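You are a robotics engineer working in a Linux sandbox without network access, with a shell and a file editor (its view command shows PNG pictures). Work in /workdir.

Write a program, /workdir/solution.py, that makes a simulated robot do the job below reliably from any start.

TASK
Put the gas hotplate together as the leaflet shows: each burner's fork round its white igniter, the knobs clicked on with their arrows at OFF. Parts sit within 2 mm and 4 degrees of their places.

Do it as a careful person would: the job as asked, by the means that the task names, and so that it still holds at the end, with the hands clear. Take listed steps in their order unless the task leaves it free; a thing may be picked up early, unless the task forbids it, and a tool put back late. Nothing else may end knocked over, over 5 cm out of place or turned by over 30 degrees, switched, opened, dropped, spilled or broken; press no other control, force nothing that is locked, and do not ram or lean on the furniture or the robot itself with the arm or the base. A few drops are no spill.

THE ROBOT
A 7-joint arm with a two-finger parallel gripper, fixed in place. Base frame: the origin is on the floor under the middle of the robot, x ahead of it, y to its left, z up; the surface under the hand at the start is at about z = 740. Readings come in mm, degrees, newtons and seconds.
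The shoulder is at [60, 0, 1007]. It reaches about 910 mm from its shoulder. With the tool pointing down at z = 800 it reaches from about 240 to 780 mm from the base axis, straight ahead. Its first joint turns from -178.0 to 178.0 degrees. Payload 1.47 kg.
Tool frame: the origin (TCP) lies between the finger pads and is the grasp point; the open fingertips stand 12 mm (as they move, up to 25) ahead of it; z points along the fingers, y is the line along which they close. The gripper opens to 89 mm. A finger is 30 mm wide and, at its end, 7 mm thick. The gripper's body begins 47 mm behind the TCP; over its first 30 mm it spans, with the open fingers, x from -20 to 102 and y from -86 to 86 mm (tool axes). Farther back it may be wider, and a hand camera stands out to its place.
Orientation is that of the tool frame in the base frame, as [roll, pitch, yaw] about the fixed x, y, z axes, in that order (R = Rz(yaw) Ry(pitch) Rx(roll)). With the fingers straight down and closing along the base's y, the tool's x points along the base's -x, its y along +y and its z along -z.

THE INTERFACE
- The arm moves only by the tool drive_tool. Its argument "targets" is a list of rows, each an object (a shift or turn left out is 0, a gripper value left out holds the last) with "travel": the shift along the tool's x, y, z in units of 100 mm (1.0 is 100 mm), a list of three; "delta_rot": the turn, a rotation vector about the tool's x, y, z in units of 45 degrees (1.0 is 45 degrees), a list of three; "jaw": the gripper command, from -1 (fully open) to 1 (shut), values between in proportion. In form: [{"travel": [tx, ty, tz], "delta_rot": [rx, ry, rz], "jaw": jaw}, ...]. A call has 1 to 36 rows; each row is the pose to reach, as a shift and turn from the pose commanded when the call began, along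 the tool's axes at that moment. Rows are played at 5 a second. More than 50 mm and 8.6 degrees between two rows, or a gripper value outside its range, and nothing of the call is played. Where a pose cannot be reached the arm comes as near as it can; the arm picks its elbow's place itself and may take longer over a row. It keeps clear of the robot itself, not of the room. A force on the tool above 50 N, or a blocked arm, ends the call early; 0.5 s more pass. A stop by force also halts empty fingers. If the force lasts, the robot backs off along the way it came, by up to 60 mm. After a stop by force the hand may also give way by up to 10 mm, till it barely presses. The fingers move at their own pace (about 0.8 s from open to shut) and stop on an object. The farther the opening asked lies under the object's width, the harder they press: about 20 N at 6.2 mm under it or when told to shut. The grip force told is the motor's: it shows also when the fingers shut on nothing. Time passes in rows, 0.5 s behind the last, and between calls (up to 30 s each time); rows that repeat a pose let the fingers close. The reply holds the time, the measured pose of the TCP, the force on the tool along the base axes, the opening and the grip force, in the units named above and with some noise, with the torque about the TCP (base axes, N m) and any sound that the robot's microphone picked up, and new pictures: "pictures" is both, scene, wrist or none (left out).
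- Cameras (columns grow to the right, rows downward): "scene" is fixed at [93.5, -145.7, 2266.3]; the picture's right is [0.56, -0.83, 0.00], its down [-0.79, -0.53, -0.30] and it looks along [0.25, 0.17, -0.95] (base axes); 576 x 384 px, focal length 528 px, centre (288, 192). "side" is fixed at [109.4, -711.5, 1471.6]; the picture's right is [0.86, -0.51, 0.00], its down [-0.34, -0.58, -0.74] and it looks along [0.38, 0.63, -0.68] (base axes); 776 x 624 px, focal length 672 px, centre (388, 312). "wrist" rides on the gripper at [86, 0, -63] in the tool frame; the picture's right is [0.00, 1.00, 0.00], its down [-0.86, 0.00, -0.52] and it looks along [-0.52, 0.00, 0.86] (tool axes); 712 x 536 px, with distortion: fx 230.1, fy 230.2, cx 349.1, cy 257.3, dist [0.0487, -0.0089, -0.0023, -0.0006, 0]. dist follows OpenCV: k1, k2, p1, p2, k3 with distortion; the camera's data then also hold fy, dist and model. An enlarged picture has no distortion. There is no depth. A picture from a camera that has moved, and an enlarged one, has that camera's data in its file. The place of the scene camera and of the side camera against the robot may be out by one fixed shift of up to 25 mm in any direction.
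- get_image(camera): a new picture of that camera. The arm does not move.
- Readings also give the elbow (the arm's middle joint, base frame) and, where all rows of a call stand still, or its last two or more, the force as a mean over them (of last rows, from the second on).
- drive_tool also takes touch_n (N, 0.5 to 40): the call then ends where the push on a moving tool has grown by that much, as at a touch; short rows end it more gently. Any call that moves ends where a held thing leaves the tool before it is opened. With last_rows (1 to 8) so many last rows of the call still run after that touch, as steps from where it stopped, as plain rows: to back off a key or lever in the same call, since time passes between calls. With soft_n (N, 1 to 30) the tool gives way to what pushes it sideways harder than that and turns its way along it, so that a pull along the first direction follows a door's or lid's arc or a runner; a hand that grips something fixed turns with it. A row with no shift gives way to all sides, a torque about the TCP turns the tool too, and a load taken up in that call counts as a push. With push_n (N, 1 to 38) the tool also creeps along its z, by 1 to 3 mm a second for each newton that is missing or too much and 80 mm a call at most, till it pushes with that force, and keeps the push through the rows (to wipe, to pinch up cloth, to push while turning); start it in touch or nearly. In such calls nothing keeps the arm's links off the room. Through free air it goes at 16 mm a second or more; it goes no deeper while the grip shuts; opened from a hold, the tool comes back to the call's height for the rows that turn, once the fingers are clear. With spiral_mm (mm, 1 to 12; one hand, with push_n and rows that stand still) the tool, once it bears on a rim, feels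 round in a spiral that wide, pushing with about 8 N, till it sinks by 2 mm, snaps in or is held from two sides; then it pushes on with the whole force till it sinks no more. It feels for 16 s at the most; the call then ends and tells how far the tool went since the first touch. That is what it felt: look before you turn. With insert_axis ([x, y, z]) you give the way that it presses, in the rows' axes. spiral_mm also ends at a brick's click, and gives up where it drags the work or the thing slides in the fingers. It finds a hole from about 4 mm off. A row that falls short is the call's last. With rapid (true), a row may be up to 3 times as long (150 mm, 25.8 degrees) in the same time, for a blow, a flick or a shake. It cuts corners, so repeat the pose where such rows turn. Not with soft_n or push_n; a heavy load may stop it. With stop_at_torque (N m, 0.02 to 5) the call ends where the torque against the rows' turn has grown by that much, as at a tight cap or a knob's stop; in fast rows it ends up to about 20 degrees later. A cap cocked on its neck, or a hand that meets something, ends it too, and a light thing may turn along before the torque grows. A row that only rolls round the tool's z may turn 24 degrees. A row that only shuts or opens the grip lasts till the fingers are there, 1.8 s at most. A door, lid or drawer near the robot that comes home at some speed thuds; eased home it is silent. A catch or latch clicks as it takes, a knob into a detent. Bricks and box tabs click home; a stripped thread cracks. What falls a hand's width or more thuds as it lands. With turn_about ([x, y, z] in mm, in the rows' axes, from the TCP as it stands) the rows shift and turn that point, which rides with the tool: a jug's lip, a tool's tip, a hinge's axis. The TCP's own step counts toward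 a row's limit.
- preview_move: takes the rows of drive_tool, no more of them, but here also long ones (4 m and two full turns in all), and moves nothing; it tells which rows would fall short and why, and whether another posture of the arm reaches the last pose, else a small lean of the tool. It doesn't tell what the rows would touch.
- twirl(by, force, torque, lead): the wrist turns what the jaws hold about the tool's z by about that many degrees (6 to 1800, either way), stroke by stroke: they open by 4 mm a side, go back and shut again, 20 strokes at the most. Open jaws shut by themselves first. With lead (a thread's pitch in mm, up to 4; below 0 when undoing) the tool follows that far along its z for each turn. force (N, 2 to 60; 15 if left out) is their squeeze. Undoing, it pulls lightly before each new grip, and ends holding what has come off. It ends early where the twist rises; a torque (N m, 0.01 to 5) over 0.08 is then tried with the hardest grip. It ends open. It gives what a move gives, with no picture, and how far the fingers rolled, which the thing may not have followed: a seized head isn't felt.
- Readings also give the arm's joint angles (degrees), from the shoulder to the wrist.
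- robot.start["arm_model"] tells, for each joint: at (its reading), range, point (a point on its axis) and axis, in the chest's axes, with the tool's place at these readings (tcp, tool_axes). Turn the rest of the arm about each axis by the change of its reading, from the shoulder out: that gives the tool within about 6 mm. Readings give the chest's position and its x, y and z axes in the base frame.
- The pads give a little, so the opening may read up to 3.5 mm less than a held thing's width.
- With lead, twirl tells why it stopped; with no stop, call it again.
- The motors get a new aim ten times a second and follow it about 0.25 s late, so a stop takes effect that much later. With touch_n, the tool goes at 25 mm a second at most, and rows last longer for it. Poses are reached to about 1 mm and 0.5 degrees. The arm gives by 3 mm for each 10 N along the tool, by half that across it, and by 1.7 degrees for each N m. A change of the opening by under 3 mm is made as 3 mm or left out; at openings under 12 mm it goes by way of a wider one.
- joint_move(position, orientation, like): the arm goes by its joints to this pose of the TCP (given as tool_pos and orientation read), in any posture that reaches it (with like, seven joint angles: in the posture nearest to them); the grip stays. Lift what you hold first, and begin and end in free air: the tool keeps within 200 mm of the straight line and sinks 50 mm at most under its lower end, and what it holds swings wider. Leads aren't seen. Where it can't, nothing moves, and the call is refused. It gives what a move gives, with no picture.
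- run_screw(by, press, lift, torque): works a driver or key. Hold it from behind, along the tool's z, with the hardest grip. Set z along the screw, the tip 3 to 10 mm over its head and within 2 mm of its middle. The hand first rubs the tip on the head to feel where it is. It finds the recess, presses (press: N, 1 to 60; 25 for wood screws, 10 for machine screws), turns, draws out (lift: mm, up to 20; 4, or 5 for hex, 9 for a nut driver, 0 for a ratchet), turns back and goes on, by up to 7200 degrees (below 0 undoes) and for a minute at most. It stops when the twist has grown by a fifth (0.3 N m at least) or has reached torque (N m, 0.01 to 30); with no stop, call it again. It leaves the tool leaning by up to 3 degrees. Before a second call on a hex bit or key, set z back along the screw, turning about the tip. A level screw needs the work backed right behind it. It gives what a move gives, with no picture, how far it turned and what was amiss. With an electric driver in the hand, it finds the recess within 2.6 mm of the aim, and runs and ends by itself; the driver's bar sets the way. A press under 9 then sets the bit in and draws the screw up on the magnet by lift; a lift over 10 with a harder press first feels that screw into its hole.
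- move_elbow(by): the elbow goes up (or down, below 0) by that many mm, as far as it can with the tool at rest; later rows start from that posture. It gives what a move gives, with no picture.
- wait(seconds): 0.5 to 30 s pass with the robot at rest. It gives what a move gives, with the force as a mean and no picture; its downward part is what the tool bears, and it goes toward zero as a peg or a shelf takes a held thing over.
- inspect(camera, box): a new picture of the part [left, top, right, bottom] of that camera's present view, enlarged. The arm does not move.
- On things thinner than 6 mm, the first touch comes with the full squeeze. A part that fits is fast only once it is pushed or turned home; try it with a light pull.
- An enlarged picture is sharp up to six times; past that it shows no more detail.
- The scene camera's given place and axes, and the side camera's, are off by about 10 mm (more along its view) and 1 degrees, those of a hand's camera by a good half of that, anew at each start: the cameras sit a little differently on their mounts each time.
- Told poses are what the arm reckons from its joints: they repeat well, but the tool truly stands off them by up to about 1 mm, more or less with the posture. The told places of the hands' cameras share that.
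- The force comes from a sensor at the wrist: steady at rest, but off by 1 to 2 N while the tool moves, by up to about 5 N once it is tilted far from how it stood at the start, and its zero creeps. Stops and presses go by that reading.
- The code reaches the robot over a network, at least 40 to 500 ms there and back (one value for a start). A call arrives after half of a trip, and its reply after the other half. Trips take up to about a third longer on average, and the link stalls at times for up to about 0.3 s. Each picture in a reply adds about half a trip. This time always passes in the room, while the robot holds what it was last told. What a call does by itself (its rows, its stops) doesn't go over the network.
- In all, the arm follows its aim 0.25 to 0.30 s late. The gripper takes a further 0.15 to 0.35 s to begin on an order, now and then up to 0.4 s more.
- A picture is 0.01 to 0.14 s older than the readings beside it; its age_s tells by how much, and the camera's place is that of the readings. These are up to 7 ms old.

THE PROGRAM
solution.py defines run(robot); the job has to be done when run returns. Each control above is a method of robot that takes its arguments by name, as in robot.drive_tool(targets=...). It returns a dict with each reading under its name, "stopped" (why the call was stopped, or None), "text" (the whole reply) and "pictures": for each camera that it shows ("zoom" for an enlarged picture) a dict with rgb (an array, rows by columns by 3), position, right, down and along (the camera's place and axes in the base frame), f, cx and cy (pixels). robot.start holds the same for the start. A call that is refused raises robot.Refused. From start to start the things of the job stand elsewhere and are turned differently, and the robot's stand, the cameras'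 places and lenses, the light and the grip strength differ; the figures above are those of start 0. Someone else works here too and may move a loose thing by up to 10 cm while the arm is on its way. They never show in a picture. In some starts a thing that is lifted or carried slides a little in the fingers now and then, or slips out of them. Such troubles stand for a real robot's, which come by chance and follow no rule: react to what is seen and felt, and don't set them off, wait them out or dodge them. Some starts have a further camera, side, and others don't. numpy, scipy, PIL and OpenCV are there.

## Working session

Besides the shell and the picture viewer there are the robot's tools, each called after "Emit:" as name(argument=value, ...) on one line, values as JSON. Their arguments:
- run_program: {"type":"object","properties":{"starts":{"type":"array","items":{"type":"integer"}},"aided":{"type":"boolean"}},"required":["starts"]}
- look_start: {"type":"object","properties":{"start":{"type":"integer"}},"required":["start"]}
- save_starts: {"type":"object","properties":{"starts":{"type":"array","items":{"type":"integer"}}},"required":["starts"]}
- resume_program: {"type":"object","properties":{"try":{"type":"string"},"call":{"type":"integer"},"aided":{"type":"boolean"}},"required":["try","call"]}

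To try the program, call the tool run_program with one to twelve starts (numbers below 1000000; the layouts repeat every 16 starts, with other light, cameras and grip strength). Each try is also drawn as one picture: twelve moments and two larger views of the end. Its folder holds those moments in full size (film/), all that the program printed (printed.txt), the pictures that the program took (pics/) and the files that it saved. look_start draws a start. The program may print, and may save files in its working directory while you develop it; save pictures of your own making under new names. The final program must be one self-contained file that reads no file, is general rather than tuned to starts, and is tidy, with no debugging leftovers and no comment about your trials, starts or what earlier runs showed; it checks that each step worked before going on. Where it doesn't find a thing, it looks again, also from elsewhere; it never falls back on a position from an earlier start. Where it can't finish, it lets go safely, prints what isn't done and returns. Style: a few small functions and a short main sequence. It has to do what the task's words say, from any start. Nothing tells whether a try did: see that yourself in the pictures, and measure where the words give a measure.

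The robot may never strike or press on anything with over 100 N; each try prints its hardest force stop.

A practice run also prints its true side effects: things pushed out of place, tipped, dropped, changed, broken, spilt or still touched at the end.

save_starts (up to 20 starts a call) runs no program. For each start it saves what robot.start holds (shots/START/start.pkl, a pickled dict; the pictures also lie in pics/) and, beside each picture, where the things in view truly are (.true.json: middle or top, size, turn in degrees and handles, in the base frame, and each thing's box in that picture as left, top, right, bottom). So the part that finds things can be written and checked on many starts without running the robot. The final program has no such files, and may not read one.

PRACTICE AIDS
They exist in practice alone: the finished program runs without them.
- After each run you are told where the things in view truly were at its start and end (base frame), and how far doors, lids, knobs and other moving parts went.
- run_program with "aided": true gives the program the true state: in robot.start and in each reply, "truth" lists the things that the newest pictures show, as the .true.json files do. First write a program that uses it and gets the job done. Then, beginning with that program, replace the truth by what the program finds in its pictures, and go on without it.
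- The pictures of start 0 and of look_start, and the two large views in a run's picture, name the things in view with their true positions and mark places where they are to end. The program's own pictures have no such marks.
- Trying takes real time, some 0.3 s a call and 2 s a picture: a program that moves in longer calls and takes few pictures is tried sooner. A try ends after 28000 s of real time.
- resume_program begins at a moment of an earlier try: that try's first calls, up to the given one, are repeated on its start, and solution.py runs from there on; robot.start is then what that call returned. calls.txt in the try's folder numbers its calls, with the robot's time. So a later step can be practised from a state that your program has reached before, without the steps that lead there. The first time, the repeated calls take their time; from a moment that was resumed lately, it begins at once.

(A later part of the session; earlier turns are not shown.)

```bash
cd /workdir && cat src/c_arm.py src/d_vision.py
```

```text
# ---------------------------------------------------------------- the arm

SHOULDER = np.array([60.0, 0.0, 1007.0])
WIDEST = 89


def tip_depth(width):
    """How far the fingertips stand ahead of the TCP: they swing on links of 55 mm."""
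    return np.sqrt(55 ** 2 - (width / 2 - 8.9) ** 2) - 29.5


def hand_boxes(width):
    """The fingers and the gripper's body as boxes (least corner, greatest corner) in the tool frame."""
    gap, tip = width / 2, tip_depth(width)
    finger = np.array([[(-15, gap, tip - 39), (15, gap + 7, tip)],
                       [(-8, gap, tip - 39), (8, gap + 13, tip - 11)],
                       [(-17, gap, tip - 55), (17, gap + 28, tip - 36)],
                       [(-17, gap, -95), (17, min(gap + 65, 86), tip - 55)]])
    return np.vstack([finger, np.sort(finger * (1, -1, 1), axis=1), [[(-20, -50, -170), (20, 50, -47)]]])


def hand_points(width):
    """Points all over the hand, with its camera and the wrist."""
    mounts = [[(68, -20, -95), (108, 20, -42)], [(-60, -17, -130), (-20, 17, -75)], [(-48, -48, -290), (48, 48, -130)]]
    grids = [np.meshgrid(*map(np.linspace, low, high, np.minimum((high - low) // 10 + 2, 5).astype(int)))
             for low, high in np.vstack([hand_boxes(width), mounts])]
    return np.vstack([np.reshape(grid, (3, -1)).T for grid in grids])


def bearing(pose):
    """The direction from the shoulder to a pose."""
    return np.degrees(np.arctan2(pose[..., 1, 3], pose[..., 0, 3] - SHOULDER[0]))


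def wrist_roll(tool):
    """0 where the camera is on the hand's far side. The last joint cannot pass 180."""
    return wrap(heading(tool) + 180 - bearing(tool))


def hand_pose(point, roll=0, tilt=0):
    """The tool pointing down at a point, at this wrist roll, then tilted with its camera up."""
    at = frame(*point)
    return at @ spin(bearing(at) + roll) @ frame(0, 0, 0, 180) @ frame(0, 0, 0, 0, tilt)


def between(start, goal, step):
    """Poses from the start to a goal that is turned little against it."""
    change = values_of(inv(start) @ goal)
    count = int(max(norm(change[:3]) / step, norm(change[3:]) / 7.5)) + 1
    return list(start @ frames(np.outer(np.arange(1, count + 1) / count, change)))


def strain(tool):
    """What tool poses cost the arm: near full stretch, at the end of the roll, or with a straight wrist."""
    along = tool[..., :3, 2]
    flange = tool[..., :3, 3] - 247 * along - SHOULDER
    outward = unit(flange - along * np.sum(flange * along, axis=-1, keepdims=True))
    wrist = flange - 76 * outward
    reach = norm(wrist, axis=-1)
    droop = np.arccos(np.clip((reach ** 2 + 352 ** 2 - 298 ** 2) / (2 * 352 * reach), -1, 1))[..., None]
    forearm = unit(wrist) * np.cos(droop) - unit(UP - unit(wrist) * unit(wrist)[..., 2:]) * np.sin(droop)
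    bend = np.degrees(np.arccos(np.clip(np.sum(forearm * along, axis=-1), -1, 1)))
    return (np.maximum(reach - 600, 0) * 0.5 + np.maximum(reach - 635, 0) * 20 + np.maximum(200 - reach, 0)
            + np.maximum(abs(wrist_roll(tool)) - 125, 0) ** 2 * 0.05 + np.maximum(30 - bend, 0) * 2)


class Arm:
    """Drives the tool through poses given in the base frame."""

    def __init__(self, robot):
        self.robot = robot
        self.note(robot.start)
        self.aim = self.pose

    def note(self, reply):
        self.reply = reply
        self.width = reply["width"]
        self.pose = frame(*reply["tool_pos"])
        self.pose[:3, :3] = Rotation.from_euler("xyz", reply["orientation"], degrees=True).as_matrix()

    def play(self, poses, opening=None, **options):
        """One call, one row a pose. Tells whether it ran to its end."""
        steps = values_of(inv(self.aim) @ np.array(poses))
        rows = [{"travel": (step[:3] / 100).tolist(), "delta_rot": (step[3:] / 45).tolist()} for step in steps]
        if opening is not None:
            rows = [dict(row, jaw=float(np.clip(1 - 2 * opening / WIDEST, -1, 1))) for row in rows]
        self.note(self.robot.drive_tool(targets=rows, **options))
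        complete = not self.reply["stopped"] and not any(key.startswith("out of reach") for key in self.reply)
        self.aim = poses[-1] @ frames(values_of(inv(poses[-1]) @ self.pose) / 4) if complete else self.pose
        return complete

    def path(self, goal, step):
        """Poses on the straight line to the goal, turning the way that the last joint allows."""
        start, joint = self.aim, self.reply["joint angles"][6]
        roll = wrap(wrist_roll(start) + joint) - joint
        turn = wrist_roll(goal) - roll + wrap(bearing(goal) - bearing(start))
        if abs(wrap(turn)) < 15:
            turn = wrap(turn)
        rest = values_of(inv(start) @ spin(-turn) @ goal)[3:]
        shift = goal[:3, 3] - start[:3, 3]
        count = int(max(norm(shift) / step, (abs(turn) + norm(rest)) / 7.5)) + 1
        poses = []
        for share in np.arange(1, count + 1) / count:
            poses.append(spin(share * turn) @ start @ frame(0, 0, 0, *share * rest))
            poses[-1][:3, 3] = start[:3, 3] + share * shift
        return poses

    def follow(self, poses, opening=None, **options):
        return all(self.play(poses[k:k + 36], opening, **options) for k in range(0, len(poses), 36))

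    def go(self, goal, opening=None, step=40, **options):
        return self.follow(between(self.aim, goal, step), opening, **options)

    def insist(self, complete):
        if not complete:
            raise Trouble(f"the arm did not get to its goal: {self.reply['stopped'] or 'out of reach'}")

    def is_twisted(self):
        """Whether the arm has drifted from its plain posture: elbow up, wrist bent down."""
        _, _, upper_arm, _, forearm, wrist, _ = self.reply["joint angles"]
        return max(abs(upper_arm), abs(forearm)) > 50 or wrist < 10

    def untwist(self, goal):
        orientation = Rotation.from_matrix(goal[:3, :3]).as_euler("xyz", degrees=True)
        self.note(self.robot.joint_move(position=goal[:3, 3].tolist(), orientation=orientation.tolist(),
                                        like=[float(bearing(goal)), -20, 0, 115, 0, 85, 0]))
        self.aim = self.pose

    def set_fingers(self, opening):
        self.play([self.aim] * 3, opening)


# ---------------------------------------------------------------- measuring with the hand camera

class View:
    """An enlarged (and so undistorted) picture, with the pose of the hand that took it."""

    def __init__(self, picture, eye):
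        self.rgb = picture["rgb"].astype(np.float32)
        self.focal, self.centre = picture["f"], np.array([picture["cx"], picture["cy"]])
        self.eye, self.width = eye, eye.arm.width
        self.tool = told_pose(picture) @ inv(eye.told_mount)
        self.tool[:3, 3] = eye.arm.pose[:3, 3]
        bluish = self.rgb[(self.rgb[..., 2] > 1.2 * self.rgb[..., 0]) & (self.rgb[..., 2] > 60)]
        if len(bluish) > self.rgb[..., 0].size / 10:
            eye.table_colour = np.median(bluish, axis=0)
        self.table_colour = eye.table_colour

    @property
    def camera(self):
        return self.tool @ self.eye.mount

    def pixels(self, points):
        local = (points - self.camera[:3, 3]) @ self.camera[:3, :3]
        return self.centre + self.focal * local[..., :2] / np.maximum(local[..., 2:], 1)

    def sample(self, image, points, border=cv2.BORDER_CONSTANT):
        """What an image that is laid over the picture holds at a table of points."""
        return cv2.remap(image, self.pixels(points).astype(np.float32), None, cv2.INTER_LINEAR, borderMode=border)

    def colours(self, points, blur=0.8):
        """The colours at a table of points; blur is in pixels."""
        return self.sample(cv2.GaussianBlur(self.rgb, (0, 0), blur), points, cv2.BORDER_REPLICATE)

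    def unhidden(self):
        """An image that is 1 where the picture is not covered by the hand."""
        size = np.array(self.rgb.shape[1::-1])
        pixels = np.dstack(np.meshgrid(*[(np.arange(80) + 0.5) * length / 80 for length in size]))
        rays = np.insert((pixels - self.centre) / self.focal, 2, 1, axis=-1)
        return cv2.resize(np.float32(self.shows(apply(self.camera, 300 * rays))), size)

    def covered(self, points):
        """An image that is 1 where a cloud of points, some 3 mm apart, covers the picture."""
        image = np.zeros(self.rgb.shape[:2], np.float32)
        radii = 2.5 * self.focal / norm(points - self.camera[:3, 3], axis=1)
        for column, row, radius in np.c_[np.clip(self.pixels(points), -999, 9999), radii].round().astype(int).tolist():
            cv2.circle(image, (column, row), radius, 1, -1)
        return image

    def shows(self, points):
        """Which points lie in the picture and not behind the hand."""
        pixels = self.pixels(points)
        free = np.all((pixels > 4) & (pixels < np.array(self.rgb.shape[1::-1]) - 5), axis=-1)
        lens = self.eye.mount[:3, 3]
        rays = (points - self.tool[:3, 3]) @ self.tool[:3, :3] - lens + 1e-9
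        for low, high in hand_boxes(self.width):
            near, far = (low - 1.5 - lens) / rays, (high + 1.5 - lens) / rays
            enter, leave = np.minimum(near, far).max(axis=-1), np.maximum(near, far).min(axis=-1)
            free &= (enter > leave) | (enter > 1)
        return free

    def edges(self, shape, poses):
        """Where a shape's edges lie as seen from here, the directions across them, and which face the camera."""
        lens = apply(inv(poses), [self.camera[:3, 3]])
        above = np.where(lens[..., 2] > shape[:, 0, 2], 1, -1)
        across = unit(np.cross(shape[:, 0] - lens, shape[:, 4])) * above[..., None]
        outermost = np.einsum("nkd,...nd->...nk", shape[:, :4], across).argmax(axis=-1)
        return (apply(poses, shape[np.arange(len(shape)), outermost]), across @ np.swapaxes(poses[..., :3, :3], -1, -2),
                above * shape[:, 5, 1] >= 0)

    def contrast(self, points, across, shade, scale):
        """How strong an edge is at each of a table of points, between samples about scale mm to its sides."""
        pixel = norm(points.mean(axis=(0, 1)) - self.camera[:3, 3]) / self.focal
        half = max(scale, 1.3 * pixel)
        beside = np.hstack([points - half * across, points + half * across])
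        inner, outer = np.split(self.colours(beside, 0.6 * half / pixel), 2, axis=1)
        step = (inner - outer) * (0.8 + 80 / (15 + np.maximum(inner, outer).max(axis=-1, keepdims=True)))
        return norm(step, axis=-1) * (shade * step.sum(axis=-1) >= 0)


def told_pose(picture):
    pose = frame(*picture["position"])
    pose[:3, :3] = Rotation.from_matrix(np.c_[picture["right"], picture["down"], picture["along"]]).as_matrix()
    return pose


class Eye:
    """The hand camera. Its mount is its pose in the tool frame."""

    def __init__(self, robot, arm):
        self.robot, self.arm = robot, arm
        picture = robot.start["pictures"]["wrist"]
        self.lens = np.array([[picture["f"], 0, picture["cx"]], [0, picture.get("fy", picture["f"]), picture["cy"]], [0, 0, 1]])
        self.distortion = np.array(picture.get("dist", np.zeros(5)), float)
        self.size = np.array(picture["rgb"].shape[1::-1])
        self.mount = self.told_mount = inv(arm.pose) @ told_pose(picture)
        self.table_colour = np.array([90.0, 115.0, 150.0])

    def look(self, points=None):
        """A picture that takes in these points, or the whole view."""
        middle = half = self.size / 2
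        if points is not None:
            local = apply(inv(self.arm.pose @ self.mount), points)
            rays = np.clip(local / np.maximum(local[:, 2:], 1), -1.7, 1.7)
            pixels = cv2.projectPoints(rays, np.zeros(3), np.zeros(3), self.lens, self.distortion)[0][:, 0]
            low, high = np.clip(pixels.min(axis=0), 0, self.size), np.clip(pixels.max(axis=0), 0, self.size)
            half = half * np.clip(np.max((high - low) / self.size) * 1.1, 1 / 7, 1)
            middle = np.clip((low + high) / 2, half, self.size - half)
        box = np.r_[middle - half, middle + half].round().astype(int).tolist()
        return View(self.robot.inspect(camera="wrist", box=box)["pictures"]["zoom"], self)


def extent(shape, pose, margin):
    """Points round a shape, to frame a picture of it."""
    points = shape[:, :4].reshape(-1, 3)[::3]
    return apply(pose, np.vstack([points + margin * np.array(way) for way in ((1, 0, 0), (-1, 0, 0), (0, 1, 0), (0, -1, 0))]))


def edge_score(shape, views, poses, scale):
    """For each pose, how well the shape's edges fall on edges of the pictures."""
    total = 0
    for view in views:
        points, _, facing = view.edges(shape, poses[0])
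        seen = facing & view.shows(points)
        if seen.any():
            strength = view.contrast(*view.edges(shape[seen], poses)[:2], shape[seen, 5, 0], scale)
            total = total + np.sum(strength / (strength + 40), axis=1)
    return total + np.zeros(len(poses))


def search(shape, views, pose, spread, pivot):
    """The best pose within about a spread of this one, by random trials that close in."""
    random = np.random.default_rng(0)
    shape = shape[random.permutation(len(shape))[:220]]
    levers = norm(shape[:, 0] - pivot[:3, 3], axis=1).mean() * np.pi / 180
    reach = np.max(spread * [1, 1, 1, levers, levers, levers])
    trials, size = np.zeros((1, 6)), reach
    while True:
        trials = trials[np.arange(500) % len(trials)]
        trials[20:] += random.normal(size=(480, 6)) * np.minimum(spread, size / np.r_[1, 1, 1, levers, levers, levers])
        poses = pose @ pivot @ frames(trials) @ inv(pivot)
        score = edge_score(shape, views, poses, max(size / 3, 0.3)) - 0.5 * np.sum((trials / spread) ** 2, axis=1)
        trials = trials[np.argsort(-score)[:20]]
        if size < 0.5:
            return pose @ pivot @ frames(trials[0]) @ inv(pivot)
        size *= 0.55


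def edge_offsets(shape, view, pose, reach):
    """For each edge sample in view: its place, the direction across it, the way to the picture's edge, a weight."""
    points, across, facing = view.edges(shape, pose)
    seen = facing & view.shows(points)
    points, across, ways = points[seen], across[seen], np.linspace(-reach, reach, 31)
    if not seen.any():
        return points, across, np.zeros(0), np.zeros(0)
    strength = view.contrast(points[:, None] + ways[:, None] * across[:, None], across[:, None], shape[seen, 5, :1], reach / 8)
    left, mid, right = strength[:, :-2], strength[:, 1:-1], strength[:, 2:]
    peaks = mid * (mid >= left) * (mid > right)
    rows, best = np.arange(len(points)), np.argmax(peaks * np.exp(-(ways[1:-1] / reach) ** 2), axis=1)
    left, mid, right, peak = (a[rows, best] for a in (left, mid, right, peaks))
    fraction = np.clip(0.5 * (right - left) / np.maximum(2 * mid - left - right, 1e-6), -1, 1)
    return points, across, ways[best + 1] + fraction * (ways[1] - ways[0]), peak ** 2 / (peak ** 2 + 15 ** 2)


def motion_rows(points, across, pose):
    """How far edges move across themselves for small shifts and turns about a pose."""
    across = across @ pose[:3, :3]
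    return np.hstack([across, np.radians(np.cross(apply(inv(pose), points), across))])


def robust_step(rows, offsets, weights, scale, spread, so_far):
    """The change that best closes the offsets, ignoring stray ones; the total change is expected within spread."""
    step = np.zeros(len(spread))
    for _ in range(6):
        weight = weights / (1 + ((offsets - rows @ step) / scale) ** 2) / 0.6 ** 2
        step = np.linalg.solve((rows.T * weight) @ rows + np.diag(spread ** -2.0),
                               (rows.T * weight) @ offsets - so_far / spread ** 2)
    return step


def fit(shape, views, pose, spread, pivot=np.eye(4)):
    """A shape's pose, and the share of its edges that the pictures confirm.

    spread tells how far off the given pose may be: three shifts and three turns, in the pivot's frame."""
    spread = np.maximum(spread, 1e-3)
    found = search(shape, views, pose, spread, pivot)
    for reach in (1.5, 1.0, 0.8, 0.8):
        points, across, offsets, weights = map(np.concatenate, zip(*[edge_offsets(shape, v, found, reach) for v in views]))
        rows = motion_rows(points, across, found @ pivot)
        step = robust_step(rows, offsets, weights, reach / 4, spread, values_of(inv(pose @ pivot) @ found @ pivot))
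        found = found @ pivot @ frames(step) @ inv(pivot)
    confirmed = np.sum(weights * (abs(offsets - rows @ step) < 0.4))
    return found, confirmed / max(len(weights), len(shape) / 4)


def calibrate(eye, views, base):
    """Fits the camera's mount and the hotplate's pose together to views of its two plates."""
    spread, start = np.array([50, 50, 20, 0.05, 0.05, 20, 8, 8, 8, 1.5, 1.5, 1.5]), base
    for reach in (14, 10, 6, 4, 2.5, 1.5, 1.2):
        rows, offsets, weights = [], [], []
        for view in views:
            points, across, offset, weight = edge_offsets(PLATE_EDGES, view, base, reach)
            rows.append(np.hstack([motion_rows(points, across, base), -motion_rows(points, across, view.camera)]))
            offsets.append(offset)
            weights.append(weight)
        rows, offsets, weights = map(np.concatenate, (rows, offsets, weights))
        so_far = np.r_[values_of(inv(start) @ base), values_of(inv(eye.told_mount) @ eye.mount)]
        step = robust_step(rows, offsets, weights, reach / 2.5, spread, so_far)
        base, eye.mount = base @ frames(step[:6]), eye.mount @ frames(step[6:])
    return base, np.mean(weights * (abs(offsets - rows @ step) < 0.8))
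```

```bash
cd /workdir && cat src/e_survey.py src/f_job.py src/g_find.py
```

```text
# ---------------------------------------------------------------- finding things on the table
# A map is an array over the table, with a row for each y and a column for each x.

CELL = 2
LEAFLET_SLOPE = 2.5
CORNER = np.array([100, -860])
MAP = CORNER + CELL * np.dstack(np.meshgrid(np.arange(510), np.arange(860))).astype(float)


def cells(points):
    """The maps' column and row under each point."""
    return np.clip(np.rint((points[..., :2] - CORNER) / CELL), 0, np.array(MAP.shape[1::-1]) - 1).astype(np.int32)


def ramp(values, zero, one):
    return np.clip((values - zero) / (one - zero), 0, 1)


def tints(colours):
    """How much colours, given as shares of the table's, look like the table and like each kind of part."""
    red, green, blue = np.moveaxis(colours, -1, 0)
    warmth, redness = (red - blue) / (red + blue + 0.1), ramp((red - green) / (red + green + 0.1), 0.3, 0.5)
    neutral = ramp(warmth, 0.45, 0.33)
    return {"table": ramp(warmth, 0.1, 0.06) * ramp(green, 0.3, 0.5),
            "white": ramp(warmth + 0.15 * (green - 1), 0.05, 0.11) * ramp(green, 0.45, 0.65) * neutral,
            "cream": ramp(warmth, 0.1, 0.16) * ramp(green, 1, 1.25) * neutral,
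            "black": ramp(green + 0.27 * ramp(warmth, 0.12, 0.02), 0.65, 0.4) * neutral,
            "brass": (1 - neutral) * (1 - redness) * ramp(green, 0.25, 0.45),
            "red": redness}


def tint_maps(views, height):
    """Maps of the tints at this height, with the uneven light taken out; 0 where no picture reaches."""
    points = np.dstack([MAP, np.full(MAP.shape[:2], height)])
    total, weights, coarse = 1e-6, 1e-6, points[2::5, 2::5]
    for view in views:
        weight = view.shows(coarse) * unit(coarse - view.camera[:3, 3])[..., 2] ** 6
        weight = cv2.resize(cv2.erode(weight, np.ones((3, 3))), MAP.shape[1::-1])[..., None]
        total, weights = total + weight * view.colours(points, 0.5) / view.table_colour, weights + weight
    colours = np.float32(total / weights)
    bare = np.float32((colours[..., :1] < 1.25 * colours[..., 2:]) & (abs(colours[..., 1:2] - 1.05) < 0.35))
    table = (cv2.blur(colours * bare, (70, 70)) + 0.02) / (cv2.blur(bare, (70, 70))[..., None] + 0.02)
    return {name: tint * (weights[..., 0] > 1e-4) for name, tint in tints(colours / table).items()}


def shows_colour(part, pose, views):
    """The share of a part's face that would have the part's colour in the pictures, with the part at this pose."""
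    points = apply(pose, part.face_points)[None]
    shares = [tints(view.colours(points) / view.table_colour)[part.colour][view.shows(points)] for view in views]
    return np.sum(np.concatenate(shares)) / max(sum(map(len, shares)), points.shape[1])


def match(inside, outside, depth, size, period):
    """The place and turn at which an outline best has one map inside it and the other round it, and its score.

    depth tells for points (x, y) how far inside the outline they lie."""
    steps = np.arange(-(size // CELL) - 8, size // CELL + 9) * CELL
    grid = np.dstack([*np.meshgrid(steps, steps), np.zeros((len(steps),) * 2)])
    best = -1, None
    for turn in range(0, period or 1, 4):
        inward = depth((grid @ spin(turn)[:3, :3])[..., :2])
        score = 1
        for layer, zone in ((inside, inward > 0), (outside, (inward < -4) & (inward > -12))):
            score = score * cv2.filter2D(np.float32(layer), -1, np.float32(zone / zone.sum()))
        _, peak, _, (column, row) = cv2.minMaxLoc(score)
        if peak > best[0]:
            best = peak, frame(*MAP[row, column], 0, 0, 0, turn)
    return best


def deck_depth(points):
    """How far points lie inside the hotplate's bare top."""
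    low, high = np.array(OUTLINE[0]), np.array(OUTLINE[2])
    rim = np.minimum(points - low, high - points).min(axis=-1)
    return np.min([rim] + [norm(points - at, axis=-1) - radius for at, radius in PLATES], axis=0)


def find_hotplate(views, height):
    cream = tint_maps(views, height)["cream"]
    score, pose = match(cream, 1 - cream, deck_depth, 400, 360)
    if score < 0.5:
        raise Trouble("the hotplate is not to be seen")
    return raised(pose, height)


def find_part(part, views, floor, free):
    """Where a part lies on a surface, looked for where the map free is set. None if it is not there."""
    looks = tint_maps(views, floor + part.face)
    score, pose = match(looks[part.colour] * free, (1 - looks[part.colour] + looks["table"]) / 2,
                        part.depth, int(part.radii[1] * 1.5), part.period % 360)
    return raised(pose, floor) if score > 0.4 else None


def table_and_leaflet(views, base):
    """A map of the table's top round the hotplate, and one of how high the leaflet stands over it."""
    blue = tint_maps(views, base[2, 3] - DECK)["table"] > 0.5
    blue = cv2.morphologyEx(np.uint8(blue), cv2.MORPH_OPEN, np.ones((15, 15)))
    top = cv2.fillConvexPoly(np.zeros_like(blue), cv2.convexHull(cv2.findNonZero(blue)), 1)
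    cv2.fillConvexPoly(top, cells(apply(base, np.c_[OUTLINE, np.zeros(4)])), 0)
    paper = cv2.morphologyEx(top & ~blue, cv2.MORPH_OPEN, np.ones((110, 15)))
    paper[MAP[..., 0] < base[0, 3] + 200] = 0
    behind = np.maximum.accumulate(cv2.dilate(paper, np.ones((15, 9))), axis=1)
    return top & ~behind, np.minimum(np.cumsum(behind, axis=1) * CELL * LEAFLET_SLOPE, 400)


# ---------------------------------------------------------------- moving about

TABLE = 740
CLEARANCE = 16


def depth_in(heights, points):
    """How deep points lie under a map of heights."""
    column, row = np.moveaxis(cells(points), -1, 0)
    return heights[row, column] - points[..., 2]


class Job:
    """What is known of the hotplate, its parts and the table, and what the hand holds."""

    def __init__(self, robot):
        self.arm = Arm(robot)
        self.eye = Eye(robot, self.arm)
        self.parts = leaflet_parts()
        self.base = None        # the hotplate's pose
        self.floor = TABLE
        self.table = self.leaflet = np.zeros(MAP.shape[:2])
        self.load = None        # the part in the fingers
        self.held = None        # its pose in the tool frame
        self.random = np.random.default_rng(0)

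    def seat(self, part):
        return self.base @ frame(*part.seat)

    def on_table(self, points):
        column, row = np.moveaxis(cells(points), -1, 0)
        return self.table[row, column].all()

    def heights(self, margin, leave_out=()):
        """A map of how high things stand within a margin of each place."""
        if self.base is None:
            return np.full(MAP.shape[:2], TABLE + DECK + 100.0)
        heights = np.full(MAP.shape[:2], self.floor, np.float32)
        cv2.fillConvexPoly(heights, cells(apply(self.base, np.c_[OUTLINE, np.zeros(4)])), self.floor + DECK)
        fittings = [(*at, top) for places, top in ((IGNITERS, 37), ([LARGE, SMALL] + STEMS, 18), (SOCKETS, 6)) for at in places]
        points = np.vstack([apply(self.base, fittings)] + [apply(part.pose, part.points) for part in self.parts
                                                           if part.pose is not None and part not in leave_out])
        np.maximum.at(heights, tuple(cells(points).T[::-1]), points[:, 2])
        round_patch = cv2.getStructuringElement(cv2.MORPH_ELLIPSE, (2 * (margin // CELL) + 1,) * 2)
        return np.maximum(cv2.dilate(heights, round_patch), self.floor + self.leaflet)


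def travel(job, goal, opening=None):
    """Takes the hand, with what it holds, up, over everything on the way, and down to the goal."""
    arm = job.arm
    points = hand_points(max(arm.width, opening or 0))
    if job.load:
        points = np.vstack([points, apply(job.held, job.load.points)])
    path = np.array([arm.aim] + arm.path(goal, 28))
    needs = np.maximum(depth_in(job.heights(24, [job.load]), apply(path, points)).max(axis=1) + CLEARANCE, 0)
    apart = abs(np.subtract.outer(np.arange(len(path)), np.arange(len(path))))
    lifts = np.max(needs - 25 * np.maximum(apart - 1, 0), axis=1)
    path = [raised(pose, lift) for pose, lift in zip(path, lifts)]
    arm.insist(arm.follow(between(arm.aim, path[0], 25) + path + between(path[-1], goal, 25) + [goal] * 2, opening))


def untwist(job):
    """Goes up into free air, and there back to the arm's plain posture."""
    angle = np.radians(bearing(job.arm.aim))
    rest = SHOULDER + (420 * np.cos(angle), 420 * np.sin(angle), 60)
    travel(job, frame(*rest - job.arm.aim[:3, 3]) @ job.arm.aim)
    job.arm.untwist(hand_pose(rest))


# ---------------------------------------------------------------- looking

def look_over_table(job):
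    side = np.sign(bearing(job.arm.pose)) or 1
    views = []
    for angle in np.radians([50, 25, 0, -25, -50]) * side:
        travel(job, hand_pose(SHOULDER + (420 * np.cos(angle), 420 * np.sin(angle), 55), 0, 35), WIDEST)
        views.append(job.eye.look())
    return views


def look_at(job, spot, points, distance, rolls):
    """Pictures of some points from above a spot, one for each roll of the hand."""
    poses = np.array([[hand_pose(spot, 0, tilt) @ frame(0, 0, 0, 0, 0, roll) @ frame(-25, 0, -distance) for roll in rolls]
                      for tilt in TILTS])
    views = []
    for pose in poses[np.argmin(strain(poses).max(axis=1) + 0.5 * TILTS)]:
        travel(job, pose, WIDEST)
        views.append(job.eye.look(points))
    return views


def measure_hotplate(job, views):
    """Finds the hotplate and calibrates the hand camera on it."""
    base = find_hotplate(views, TABLE + DECK)
    middle, views = apply(base, [np.r_[np.add(LARGE, SMALL) / 2, 0]])[0], []
    for roll, tilt, height in ((0, 32, 160), (-110, 0, 140), (-55, -20, 150), (0, 0, 130), (55, -20, 150), (110, 20, 150)):
        travel(job, hand_pose(middle + height * UP, roll, tilt))
        views.append(job.eye.look(extent(PLATE_EDGES, base, 15)))
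    base, quality = calibrate(job.eye, views, base)
    if quality < 0.7:
        raise Trouble("the hotplate could not be measured")
    job.base, job.floor = base, base[2, 3] - DECK


def find_parts(job, views):
    """Notes where the loose parts lie on the table, largest first."""
    job.table, job.leaflet = table_and_leaflet(views, job.base)
    free = job.table.copy()
    for part in sorted(job.parts, key=lambda part: -part.radii[1]):
        if not part.done:
            part.pose = find_part(part, views, job.floor, free)
            part.lost = part.pose is None
            if not part.lost and part.period != 90:
                cv2.circle(free, cells(part.pose[:3, 3]), int(part.radii[1] + 6) // CELL, 0, -1)


def best_fit(part, views, guesses, spreads, pivot=np.eye(4)):
    """The pose that the pictures confirm best, of those near the guesses. Earlier spreads are preferred."""
    fits = [(*fit(part.shape, views, guess, spread, pivot), rank) for guess in guesses for rank, spread in enumerate(spreads)]
    pose, quality, _ = max(fits, key=lambda found: found[1] - 0.04 * found[2])
    if quality < 0.33:
        raise Trouble(f"the {part.name} is not where it should be")
    return pose


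def measure(job, part, *spreads):
    """Takes a picture of a part that lies about where it is thought to, and notes its true pose."""
    view = job.eye.look(extent(part.shape, part.pose, 16))
    part.pose = best_fit(part, [view], [part.pose], spreads)


def measure_turn(job, part):
    """Looks at a part from above to see how it is turned."""
    views = look_at(job, part.pose[:3, 3], extent(part.shape, part.pose, 26), 125, [0])
    part.pose = best_fit(part, views, [part.pose @ spin(turn) for turn in range(0, 360, 24)], [(4, 4, 0.3, 0, 0, 10)])


def measure_load(job):
    """Notes how the part sits in the fingers; it may have slid or swung in them."""
    part = job.load
    view = job.eye.look(extent(part.shape, job.arm.pose @ job.held, 14))
    turn = 2 if part.period else 0.5
    spreads = (2, 0.7, 1.5, 2, 4, turn), (3, 0.7, 5, 2, 6, turn), (3, 0.7, 3, 2, 16, turn)
    job.held = inv(view.tool) @ best_fit(part, [view], [view.tool @ job.held], spreads, pinch(job))


def pinch(job):
    """Where the pads press on the load, as a pose in its frame."""
    return inv(job.held) @ frame(0, 0, tip_depth(job.load.width) - 8)


def guesses_for(job, part, views):
    """Poses at which a lost part may lie: wherever its colour shows, and under the place where it was last."""
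    free = np.ones(MAP.shape[:2], np.uint8)
    for other in job.parts:
        if other is not part and other.name == part.name and other.pose is not None:
            cv2.circle(free, cells(other.pose[:3, 3]), other.radii[1] // CELL, 0, -1)
    guesses = [find_part(part, views, job.floor + height, free) for height in (0, 20, 40, DECK, DECK + 15, DECK + 30, DECK + 45)]
    heights, flat = job.heights(4, [part]), frame(*part.pose[:2, 3]) @ spin(heading(part.pose))
    for shift in np.ndindex(5, 5):
        pose = frame(*(np.array(shift) - 2) * 18) @ flat
        guesses.append(raised(pose, np.percentile(depth_in(heights, apply(pose, part.face_points * (1, 1, 0))), 70)))
    return [guess for guess in guesses if guess is not None]


def find_nearby(job, part):
    """Looks for a part round the place where it was last, and measures it however it lies there."""
    spot = np.r_[part.pose[:2, 3], job.floor + DECK / 2]
    box = spot + (170 + part.radii[1]) * np.array([(x, y, 0) for x in (-1, 1) for y in (-1, 1)])
    views = look_at(job, spot, box, 210, [-65, 0, 65])
    middle, turn = frame(0, 0, part.face / 2), 10 * bool(part.period)
    fits = [fit(part.shape, views, guess, (11, 11, 9, 12, 12, turn), middle) for guess in guesses_for(job, part, views)]
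    pose, _ = max(fits, key=lambda found: found[1] * min(shows_colour(part, found[0], views), 0.7))
    part.pose = pose
    views = look_at(job, pose[:3, 3], extent(part.shape, pose, 20), 125, [65, 0, -65])
    guesses = [pose @ spin(angle) for angle in (range(0, 360, 24) if part.period == 360 else [0])]
    pose = best_fit(part, views, guesses, [(2, 2, 2, 3, 3, turn), (5, 5, 5, 12, 12, turn)], middle)
    if shows_colour(part, pose, views) < 0.4:
        raise Trouble(f"the {part.name} is not to be seen")
    part.pose, part.lost = pose, False


def find_again(job, part):
    if part.pose is not None:
        with suppress(Trouble):
            return find_nearby(job, part)
    find_parts(job, look_over_table(job))
    if part.lost:
        raise Trouble(f"the {part.name} is not to be seen")
    find_nearby(job, part)
```

```bash
cd /workdir && cat src/g_hunt.py src/h_handle.py src/i_main.py
```

```text
# ---------------------------------------------------------------- hunting for a part that may lie anyhow

def colour_layers(job, part, views):
    """For each picture an image of two layers: where the part's colour shows, and where anything can show.

    The colour counts less on other things that are known to have it."""
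    deck = np.mgrid[-120:340:3, -194:116:3, 0:1].reshape(3, -1).T
    deck, depth = apply(job.base, deck), deck_depth(deck[:, :2])
    known = [deck[depth < (-1 if part.colour == "black" else -99)]]
    known += [apply(other.pose, other.points) for other in job.parts
              if other.colour == part.colour and other is not part and not other.lost]
    layers = []
    for view in views:
        colours = cv2.GaussianBlur(view.rgb, (0, 0), 0.7) / np.float32(view.table_colour)
        layer = tints(colours)[part.colour] * (1 - KNOWN * view.covered(np.vstack(known)))
        bare = deck[None, depth > 10][:, ::9]
        if part.colour == "white" and view.shows(bare).sum() > 50:
            blueness = (colours[..., 2] - colours[..., 1]) / (colours[..., 2] + colours[..., 1] + 0.1)
            layer *= ramp(blueness - np.percentile(view.sample(blueness, bare)[view.shows(bare)], 40), 0.012, 0.035)
        layers.append(np.float32(np.dstack([layer, np.ones_like(layer)]) * view.unhidden()[..., None]))
    return layers


def likeness(part, poses, views, layers, scale):
    """For each pose, how well the part's colour fills its outline in the pictures, and ends there all round."""
    random = np.random.default_rng(0)
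    outline = random.permutation(part.shape[part.shape[:, 5, 1] == BOTH])[:48]
    outline = outline[np.argsort(np.arctan2(outline[:, 0, 0], outline[:, 0, 1]))]
    face = apply(poses, random.permutation(part.face_points)[:32])
    total = 0
    for view, layer in zip(views, layers):
        rays = poses[:, :3, 3] - view.camera[:3, 3]
        pixel = np.median(norm(rays, axis=1)) / view.focal
        half = max(scale, 1.3 * pixel)
        layer = cv2.GaussianBlur(layer, (0, 0), 0.5 * half / pixel)
        points, across, _ = view.edges(outline, poses)
        fill, inner, outer = (view.sample(layer, at) for at in (face, points - half * across, points + half * across))
        strength = view.contrast(points, across, 0, half)
        edge = strength / (strength + 40)
        rim = np.sqrt(inner[..., 0] * edge) * np.maximum(outer[..., 1] - outer[..., 0], edge * outer[..., 1])
        all_round = np.prod(rim.reshape(len(poses), 6, -1).mean(axis=2) + FLOOR, axis=1) ** (1 / 6) - FLOOR
        breadth = np.minimum(abs(np.sum(unit(rays) * poses[:, :3, 2], axis=1)) + part.face / part.radii[1] / 2, 1)
        total = total + (np.sqrt(fill[..., 0].mean(axis=1) * breadth) * np.maximum(all_round, 0)) ** POWER
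    return total ** (1 / POWER)
POWER=1.5; KNOWN=.6; FLOOR=.1

def resting(part, poses, heights):
    """Near 1 for poses in which a part neither floats nor sticks in other things."""
    depth = depth_in(heights, apply(poses, part.points[::len(part.points) // 90]))
    floats, sticks = np.maximum(-depth.max(axis=1) - 4, 0), np.mean(np.clip(depth - 3, 0, 15), axis=1)
    return 1 / (1 + (floats / 12) ** 2 + (sticks / 3) ** 2)


def first_guesses(part, views, layers, heights, where, random):
    """Poses that bring some point of a part to where its colour shows. Most lie about flat, either way up."""
    spots = np.c_[MAP[where], heights[where]][random.integers(np.count_nonzero(where), size=(600, 600))]
    spots[..., 2] += random.uniform(size=(600, 600)) ** 2 * (part.radii[1] * 1.5 + 20)
    seen = np.sum([view.sample(layer, spots) for view, layer in zip(views, layers)], axis=0).reshape(-1, 2)
    odds = np.float64(seen[:, 0] / (seen[:, 1] + 1)) ** 4 + 1e-12
    count = 16000
    spots = random.choice(spots.reshape(-1, 3), count, p=odds / odds.sum())
    tips = random.choice([0, 0, 0, 180, 180], count) + random.normal(size=count) * random.choice([2, 25, 60], count)
    poses = np.tile(np.eye(4), (count, 1, 1))
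    angles = np.c_[random.uniform(0, 360, count), tips, random.uniform(0, 360, count)]
    poses[:, :3, :3] = Rotation.from_euler("zxz", angles, degrees=True).as_matrix()
    poses[:, :3, 3] = spots - apply(poses, random.choice(part.face_points, (count, 1)))[:, 0]
    return poses


def distinct(part, poses, scores, count):
    """The best of these poses, but few that are alike, or that crowd in one place."""
    order = np.argsort(-scores)
    middles = (poses @ part.middle)[:, :2, 3] / np.sqrt(part.radii[1])
    kinds = np.c_[middles / 2, poses[:, :3, 2] * 0.9].round()
    order = order[np.sort(np.unique(kinds[order], axis=0, return_index=True)[1])[:1000]]
    crowd = np.tril(norm(middles[order] - middles[order, None], axis=-1) < 5).sum(axis=1)
    return order[np.argsort(-scores[order] / (crowd + 6))[:count]]


def hunt(job, part, views, where):
    """The likeliest poses of a part within a map, best first, by random trials that close in."""
    layers, heights = colour_layers(job, part, views), job.heights(2, [part])
    poses = first_guesses(part, views, layers, heights, where, job.random)
    for step, count in ((1, 300), (0.8, 200), (0.6, 120), (0.5, 80), (0.4, 50), (0.3, 30), (0.2, 20), (0.12, 20), (0, 20)):
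        size = step * np.sqrt(part.radii[1])
        scores = likeness(part, poses, views, layers, np.clip(size, 1, 4)) * resting(part, poses, heights)
        best = distinct(part, poses, scores, count)
        if step == 0:
            return poses[best], scores[best]
        moves = job.random.normal(size=(4000, 6)) * size * np.r_[1, 1, 1, [70 / part.radii[1]] * 3]
        moves[:, 5] *= job.random.choice([1, 8], 4000)
        moves[:len(best)] = 0
        poses = poses[best][np.arange(4000) % len(best)] @ part.middle @ frames(moves) @ inv(part.middle)


def roughness(part, pose, views):
    """How uneven a flame ring is on the faces that the pictures show: more than 0 if that is its toothed top."""
    angle = np.arange(0, 2 * np.pi, 0.7 / part.radii[1])
    found = []
    for view in views:
        facing = unit(view.camera[:3, 3] - pose[:3, 3]) @ pose[:3, 2]
        points = apply(pose, np.array([np.c_[r * np.cos(angle), r * np.sin(angle), 0 * angle + part.face * (facing > 0)]
                                       for r in part.radii[1] - np.array([1.5, 2.5])]))
        red = np.log(view.colours(points)[..., 0] + 20)
        bumps = abs(2 * red - np.roll(red, 3, axis=1) - np.roll(red, -3, axis=1))
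        found.append((round(float(facing),2), round(float(np.median(bumps[view.shows(points)])),3)))
    return found


def identify(job, part, views, where):
    guesses = hunt(job, part, views, where)[0][:4]
    turn = 6 * bool(part.period)
    flips = [np.eye(4)] + [frame(0, 0, part.face - 2 * part.middle[2, 3] + z, 0, 180) for z in (0,)]
    out = []
    for guess in guesses:
        about = frame(0, 0, np.mean(part.shape[part.shape[:, 5, 1] == BOTH, :4, 2]))
        for flip in (0, 180):
            for angle in (0, 180) if part.colour == "red" else (0,):
                out.append(fit(part.shape, views, guess @ about @ frame(0, 0, 0, 0, flip) @ spin(angle) @ inv(about), (2.5, 2.5, 2.5, 6, 6, turn), part.middle))
    poses, qualities = map(np.array, zip(*out))
    return poses, qualities, likeness(part, poses, views, colour_layers(job, part, views), 1), resting(part, poses, job.heights(2, [part]))
# ---------------------------------------------------------------- handling the parts

PLAY = 12        # the fingers open this much wider than a part
EMPTY = 0.7      # under this opening they hold nothing


def grip_costs(job, part, pose, leave_out):
    """How awkward each of a part's grips is with the part at this pose."""
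    tools = pose @ grips(part)
    spots = apply(tools, hand_points(part.width + PLAY))
    clash = sum(weight * np.clip(depth_in(job.heights(margin, leave_out), spots) + 2, 0, 10).sum(axis=-1)
                for margin, weight in ((4, 1), (12, 0.1)))
    return strain(tools) + strain(raised(tools, 70)) + clash + 0.03 * abs(wrist_roll(tools))


def plan(job, part, start, end, lifted=True):
    """The grip that suits the arm best at both ends of a move, the part's pose at the end, and the cost.

    Knobs, and parts that are held off their middle, are lifted only with the fingers about upright."""
    stack = [other for other in job.parts if other.done and other.seat[:2] == part.seat[:2]]
    taking, putting = grip_costs(job, part, start, [part]), grip_costs(job, part, end, stack + [part])
    total = taking[:, None] + putting + 0.7 * TILTS
    if lifted and (any(part.hold[:2]) or part.colour == "red"):
        total += TILTS ** 2 / 6
    if part.period == 360 or not lifted:
        total[~np.eye(len(taking), dtype=bool)] = np.inf
    first, last, side, tilt = np.unravel_index(total.argmin(), total.shape)
    grip, end_grip = grips(part)[[first, last], side, tilt]
    return grip, end @ end_grip @ inv(grip), total.min()


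def drawn_back(tool, by):
    """A tool pose moved upward in the plane of the pads."""
    return frame(*by * unit(UP - tool[:3, 1] * tool[2, 1])) @ tool


def pick_up(job, part, grip):
    arm, turn = job.arm, 3 * bool(part.period)
    travel(job, drawn_back(part.pose @ grip, 60), part.width + PLAY)
    measure(job, part, (3, 3, 0.5, 0, 0, turn), (12, 12, 0.5, 0, 0, 3 * turn))
    tool = part.pose @ grip
    if not (arm.go(drawn_back(tool, 24), step=20) and arm.go(tool, step=3, touch_n=5)):
        raise Trouble(f"the fingers met something on their way to the {part.name}")
    arm.set_fingers(0)
    if not max(part.width - 4.5, EMPTY) < arm.width < part.width + 3:
        raise Trouble(f"the fingers did not close on the {part.name}")
    job.load, job.held = part, inv(arm.pose) @ part.pose


def let_go(job):
    arm = job.arm
    opening = 14
    if job.load:
        job.load.pose, opening = arm.pose @ job.held, max(job.load.width + 6, 14)
    job.load = None
    arm.set_fingers(max(opening, arm.width))
    clear = drawn_back(arm.aim, 60)
    arm.follow(between(arm.aim, clear, 12) + [clear] * 2)


def put_back(job):
    """Lowers what is still in the fingers to where it was taken from, and lets go."""
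    arm = job.arm
    if job.load and arm.width > EMPTY:
        with suppress(Trouble):
            travel(job, raised(job.load.pose, CLEARANCE) @ inv(job.held))
        arm.go(raised(arm.aim, -200), step=3, touch_n=4)
    let_go(job)


def handy_place(job, part):
    """A place to which the part can slide freely, and from which it is easily taken to its seat."""
    heights, outline = job.heights(14, [part]), part.points * (1, 1, 0)
    shifts = [(0, 0)] + [way * np.array([np.cos(angle), np.sin(angle)]) for way in (40, 80, 120, 160, 200)
                         for angle in np.radians(bearing(part.pose) + 180 + np.array([-40, -20, 0, 20, 40]))]
    places = []
    for shift in shifts:
        swept = apply(np.array([frame(*share * np.array(shift)) for share in np.linspace(0.2, 1, 6)]) @ part.pose, outline)
        if not any(shift) or (depth_in(heights, swept).max() < 4 and job.on_table(swept)):
            places += [frame(*shift) @ part.pose @ spin(turn) for turn in ((0, 90) if part.colour == "red" else (0,))]
    return min(places, key=lambda place: plan(job, part, place, job.seat(part))[2] + 0.1 * norm(place[:2, 3] - part.pose[:2, 3]))


def make_handy(job, part):
    """Slides a part nearer, or turns it, if the arm cannot well take it to its seat as it lies."""
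    if lean(part.pose) > 4 or plan(job, part, part.pose, job.seat(part))[2] < 70:
        return
    place = handy_place(job, part)
    if not np.allclose(place, part.pose):
        grip, place, _ = plan(job, part, part.pose, place, lifted=False)
        pick_up(job, part, grip)
        job.arm.follow(job.arm.path(raised(place, 1) @ inv(job.held), 10))
        let_go(job)
        measure(job, part, (4, 4, 0.5, 0, 0, 4 * bool(part.period)))


def landing(job, place, share=1):
    """The load's pose as it first meets its place: a grate may hang askew, and then lands on its far feet."""
    if job.load.period != 90:
        return place
    pose, side = job.arm.pose @ job.held, np.round(unit(pinch(job)[:2, 3]))
    sag = np.degrees(np.arcsin(pose[2, :2] @ side))
    feet = frame(*-side * np.mean(job.load.radii))
    return place @ feet @ frame(0, 0, 0, *share * sag * np.cross([*side, 0], UP)) @ inv(feet)


def swing_level(job, place):
    """Sets a hanging grate's far feet into their sockets, then lowers its near side while it turns in the fingers."""
    arm = job.arm
    spots = [(landing(job, place, share) @ pinch(job))[:3, 3] for share in np.linspace(1, 0, 16)]
    tool = landing(job, place) @ inv(job.held)
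    arm.go(tool, step=2, touch_n=4)
    tools = [frame(*spot - spots[0]) @ tool for spot in spots]
    arm.follow(tools, touch_n=9)
    job.held = inv(tools[-1]) @ place


def offset_from(job, place):
    """How far the load is beside a place, and how far over it."""
    shift = (inv(place) @ job.arm.pose @ job.held)[:3, 3]
    return norm(shift[:2]), shift[2] - job.load.gap


def set_down(job, place):
    """Carries the load over its place and lowers it until it bears there."""
    arm, part = job.arm, job.load
    if part.period == 90:
        arm.insist(arm.go(raised(arm.aim, 60), step=10))
        measure_load(job)
    for _ in range(3):
        travel(job, raised(landing(job, place), part.entry + 16) @ inv(job.held))
        measure_load(job)
        arm.insist(arm.go(raised(landing(job, place), part.entry + 2) @ inv(job.held), step=10))
        if lean(landing(job, place)) > 2.5:
            swing_level(job, place)
        touched = not arm.go(raised(place, -4) @ inv(job.held), step=2, touch_n=4) and "asked" in (arm.reply["stopped"] or "")
        if touched and offset_from(job, place)[1] > 4:
            arm.play([arm.aim] * 2, push_n=6, spiral_mm=3, insert_axis=(-UP @ arm.aim[:3, :3]).tolist())
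        if arm.width < EMPTY:
            raise Trouble(f"the {part.name} slipped out")
        if max(offset_from(job, place)) < 4:
            return
    raise Trouble(f"the {part.name} does not go on to its seat")


def press_home(job):
    arm = job.arm
    for force in (30, 40):
        arm.go(raised(arm.aim, -24), step=2, touch_n=force)
        if "snap" in arm.reply.get("heard", ""):
            return
    raise Trouble("the knob does not click on")


# ---------------------------------------------------------------- the job

ATTEMPTS = 8


def is_seated(job, part, tolerance):
    error = inv(job.seat(part)) @ part.pose
    turn = wrap(heading(error), part.period) if part.period else 0
    return norm(error[:2, 3]) < tolerance and abs(error[2, 3]) < 2.5 and lean(error) < 3 and abs(turn) < 3.5


def put_on(job, part):
    """Takes a part to its seat, lets go, and measures where it has come to rest."""
    make_handy(job, part)
    grip, place, _ = plan(job, part, part.pose, job.seat(part))
    pick_up(job, part, grip)
    set_down(job, place)
    if part.colour == "red":
        press_home(job)
    let_go(job)
    part.pose, turn = place, 2 * bool(part.period)
    measure(job, part, (1.5, 1.5, 1.5, 2, 2, turn), (8, 8, 5, 8, 8, 2 * turn))


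def mount(job, part):
    """Puts a part on its seat, finding it anew and trying again after any mishap."""
    for attempt in range(ATTEMPTS):
        try:
            if job.arm.is_twisted():
                untwist(job)
            if part.lost:
                find_again(job, part)
            elif part.period == 360:
                measure_turn(job, part)
            tolerance = 1.6 if attempt < 3 else 2
            if part.colour == "red" or not is_seated(job, part, tolerance):
                put_on(job, part)
            part.done = is_seated(job, part, tolerance)
            if part.done:
                return
        except Trouble as trouble:
            print(trouble)
            put_back(job)
        part.lost = True
    raise Trouble(f"the {part.name} could not be put on")


def run(robot):
    job = Job(robot)
    views = look_over_table(job)
    measure_hotplate(job, views)
    find_parts(job, views)
    for part in job.parts:
        mount(job, part)
    travel(job, hand_pose(job.base[:3, 3] + 220 * UP), WIDEST)
```

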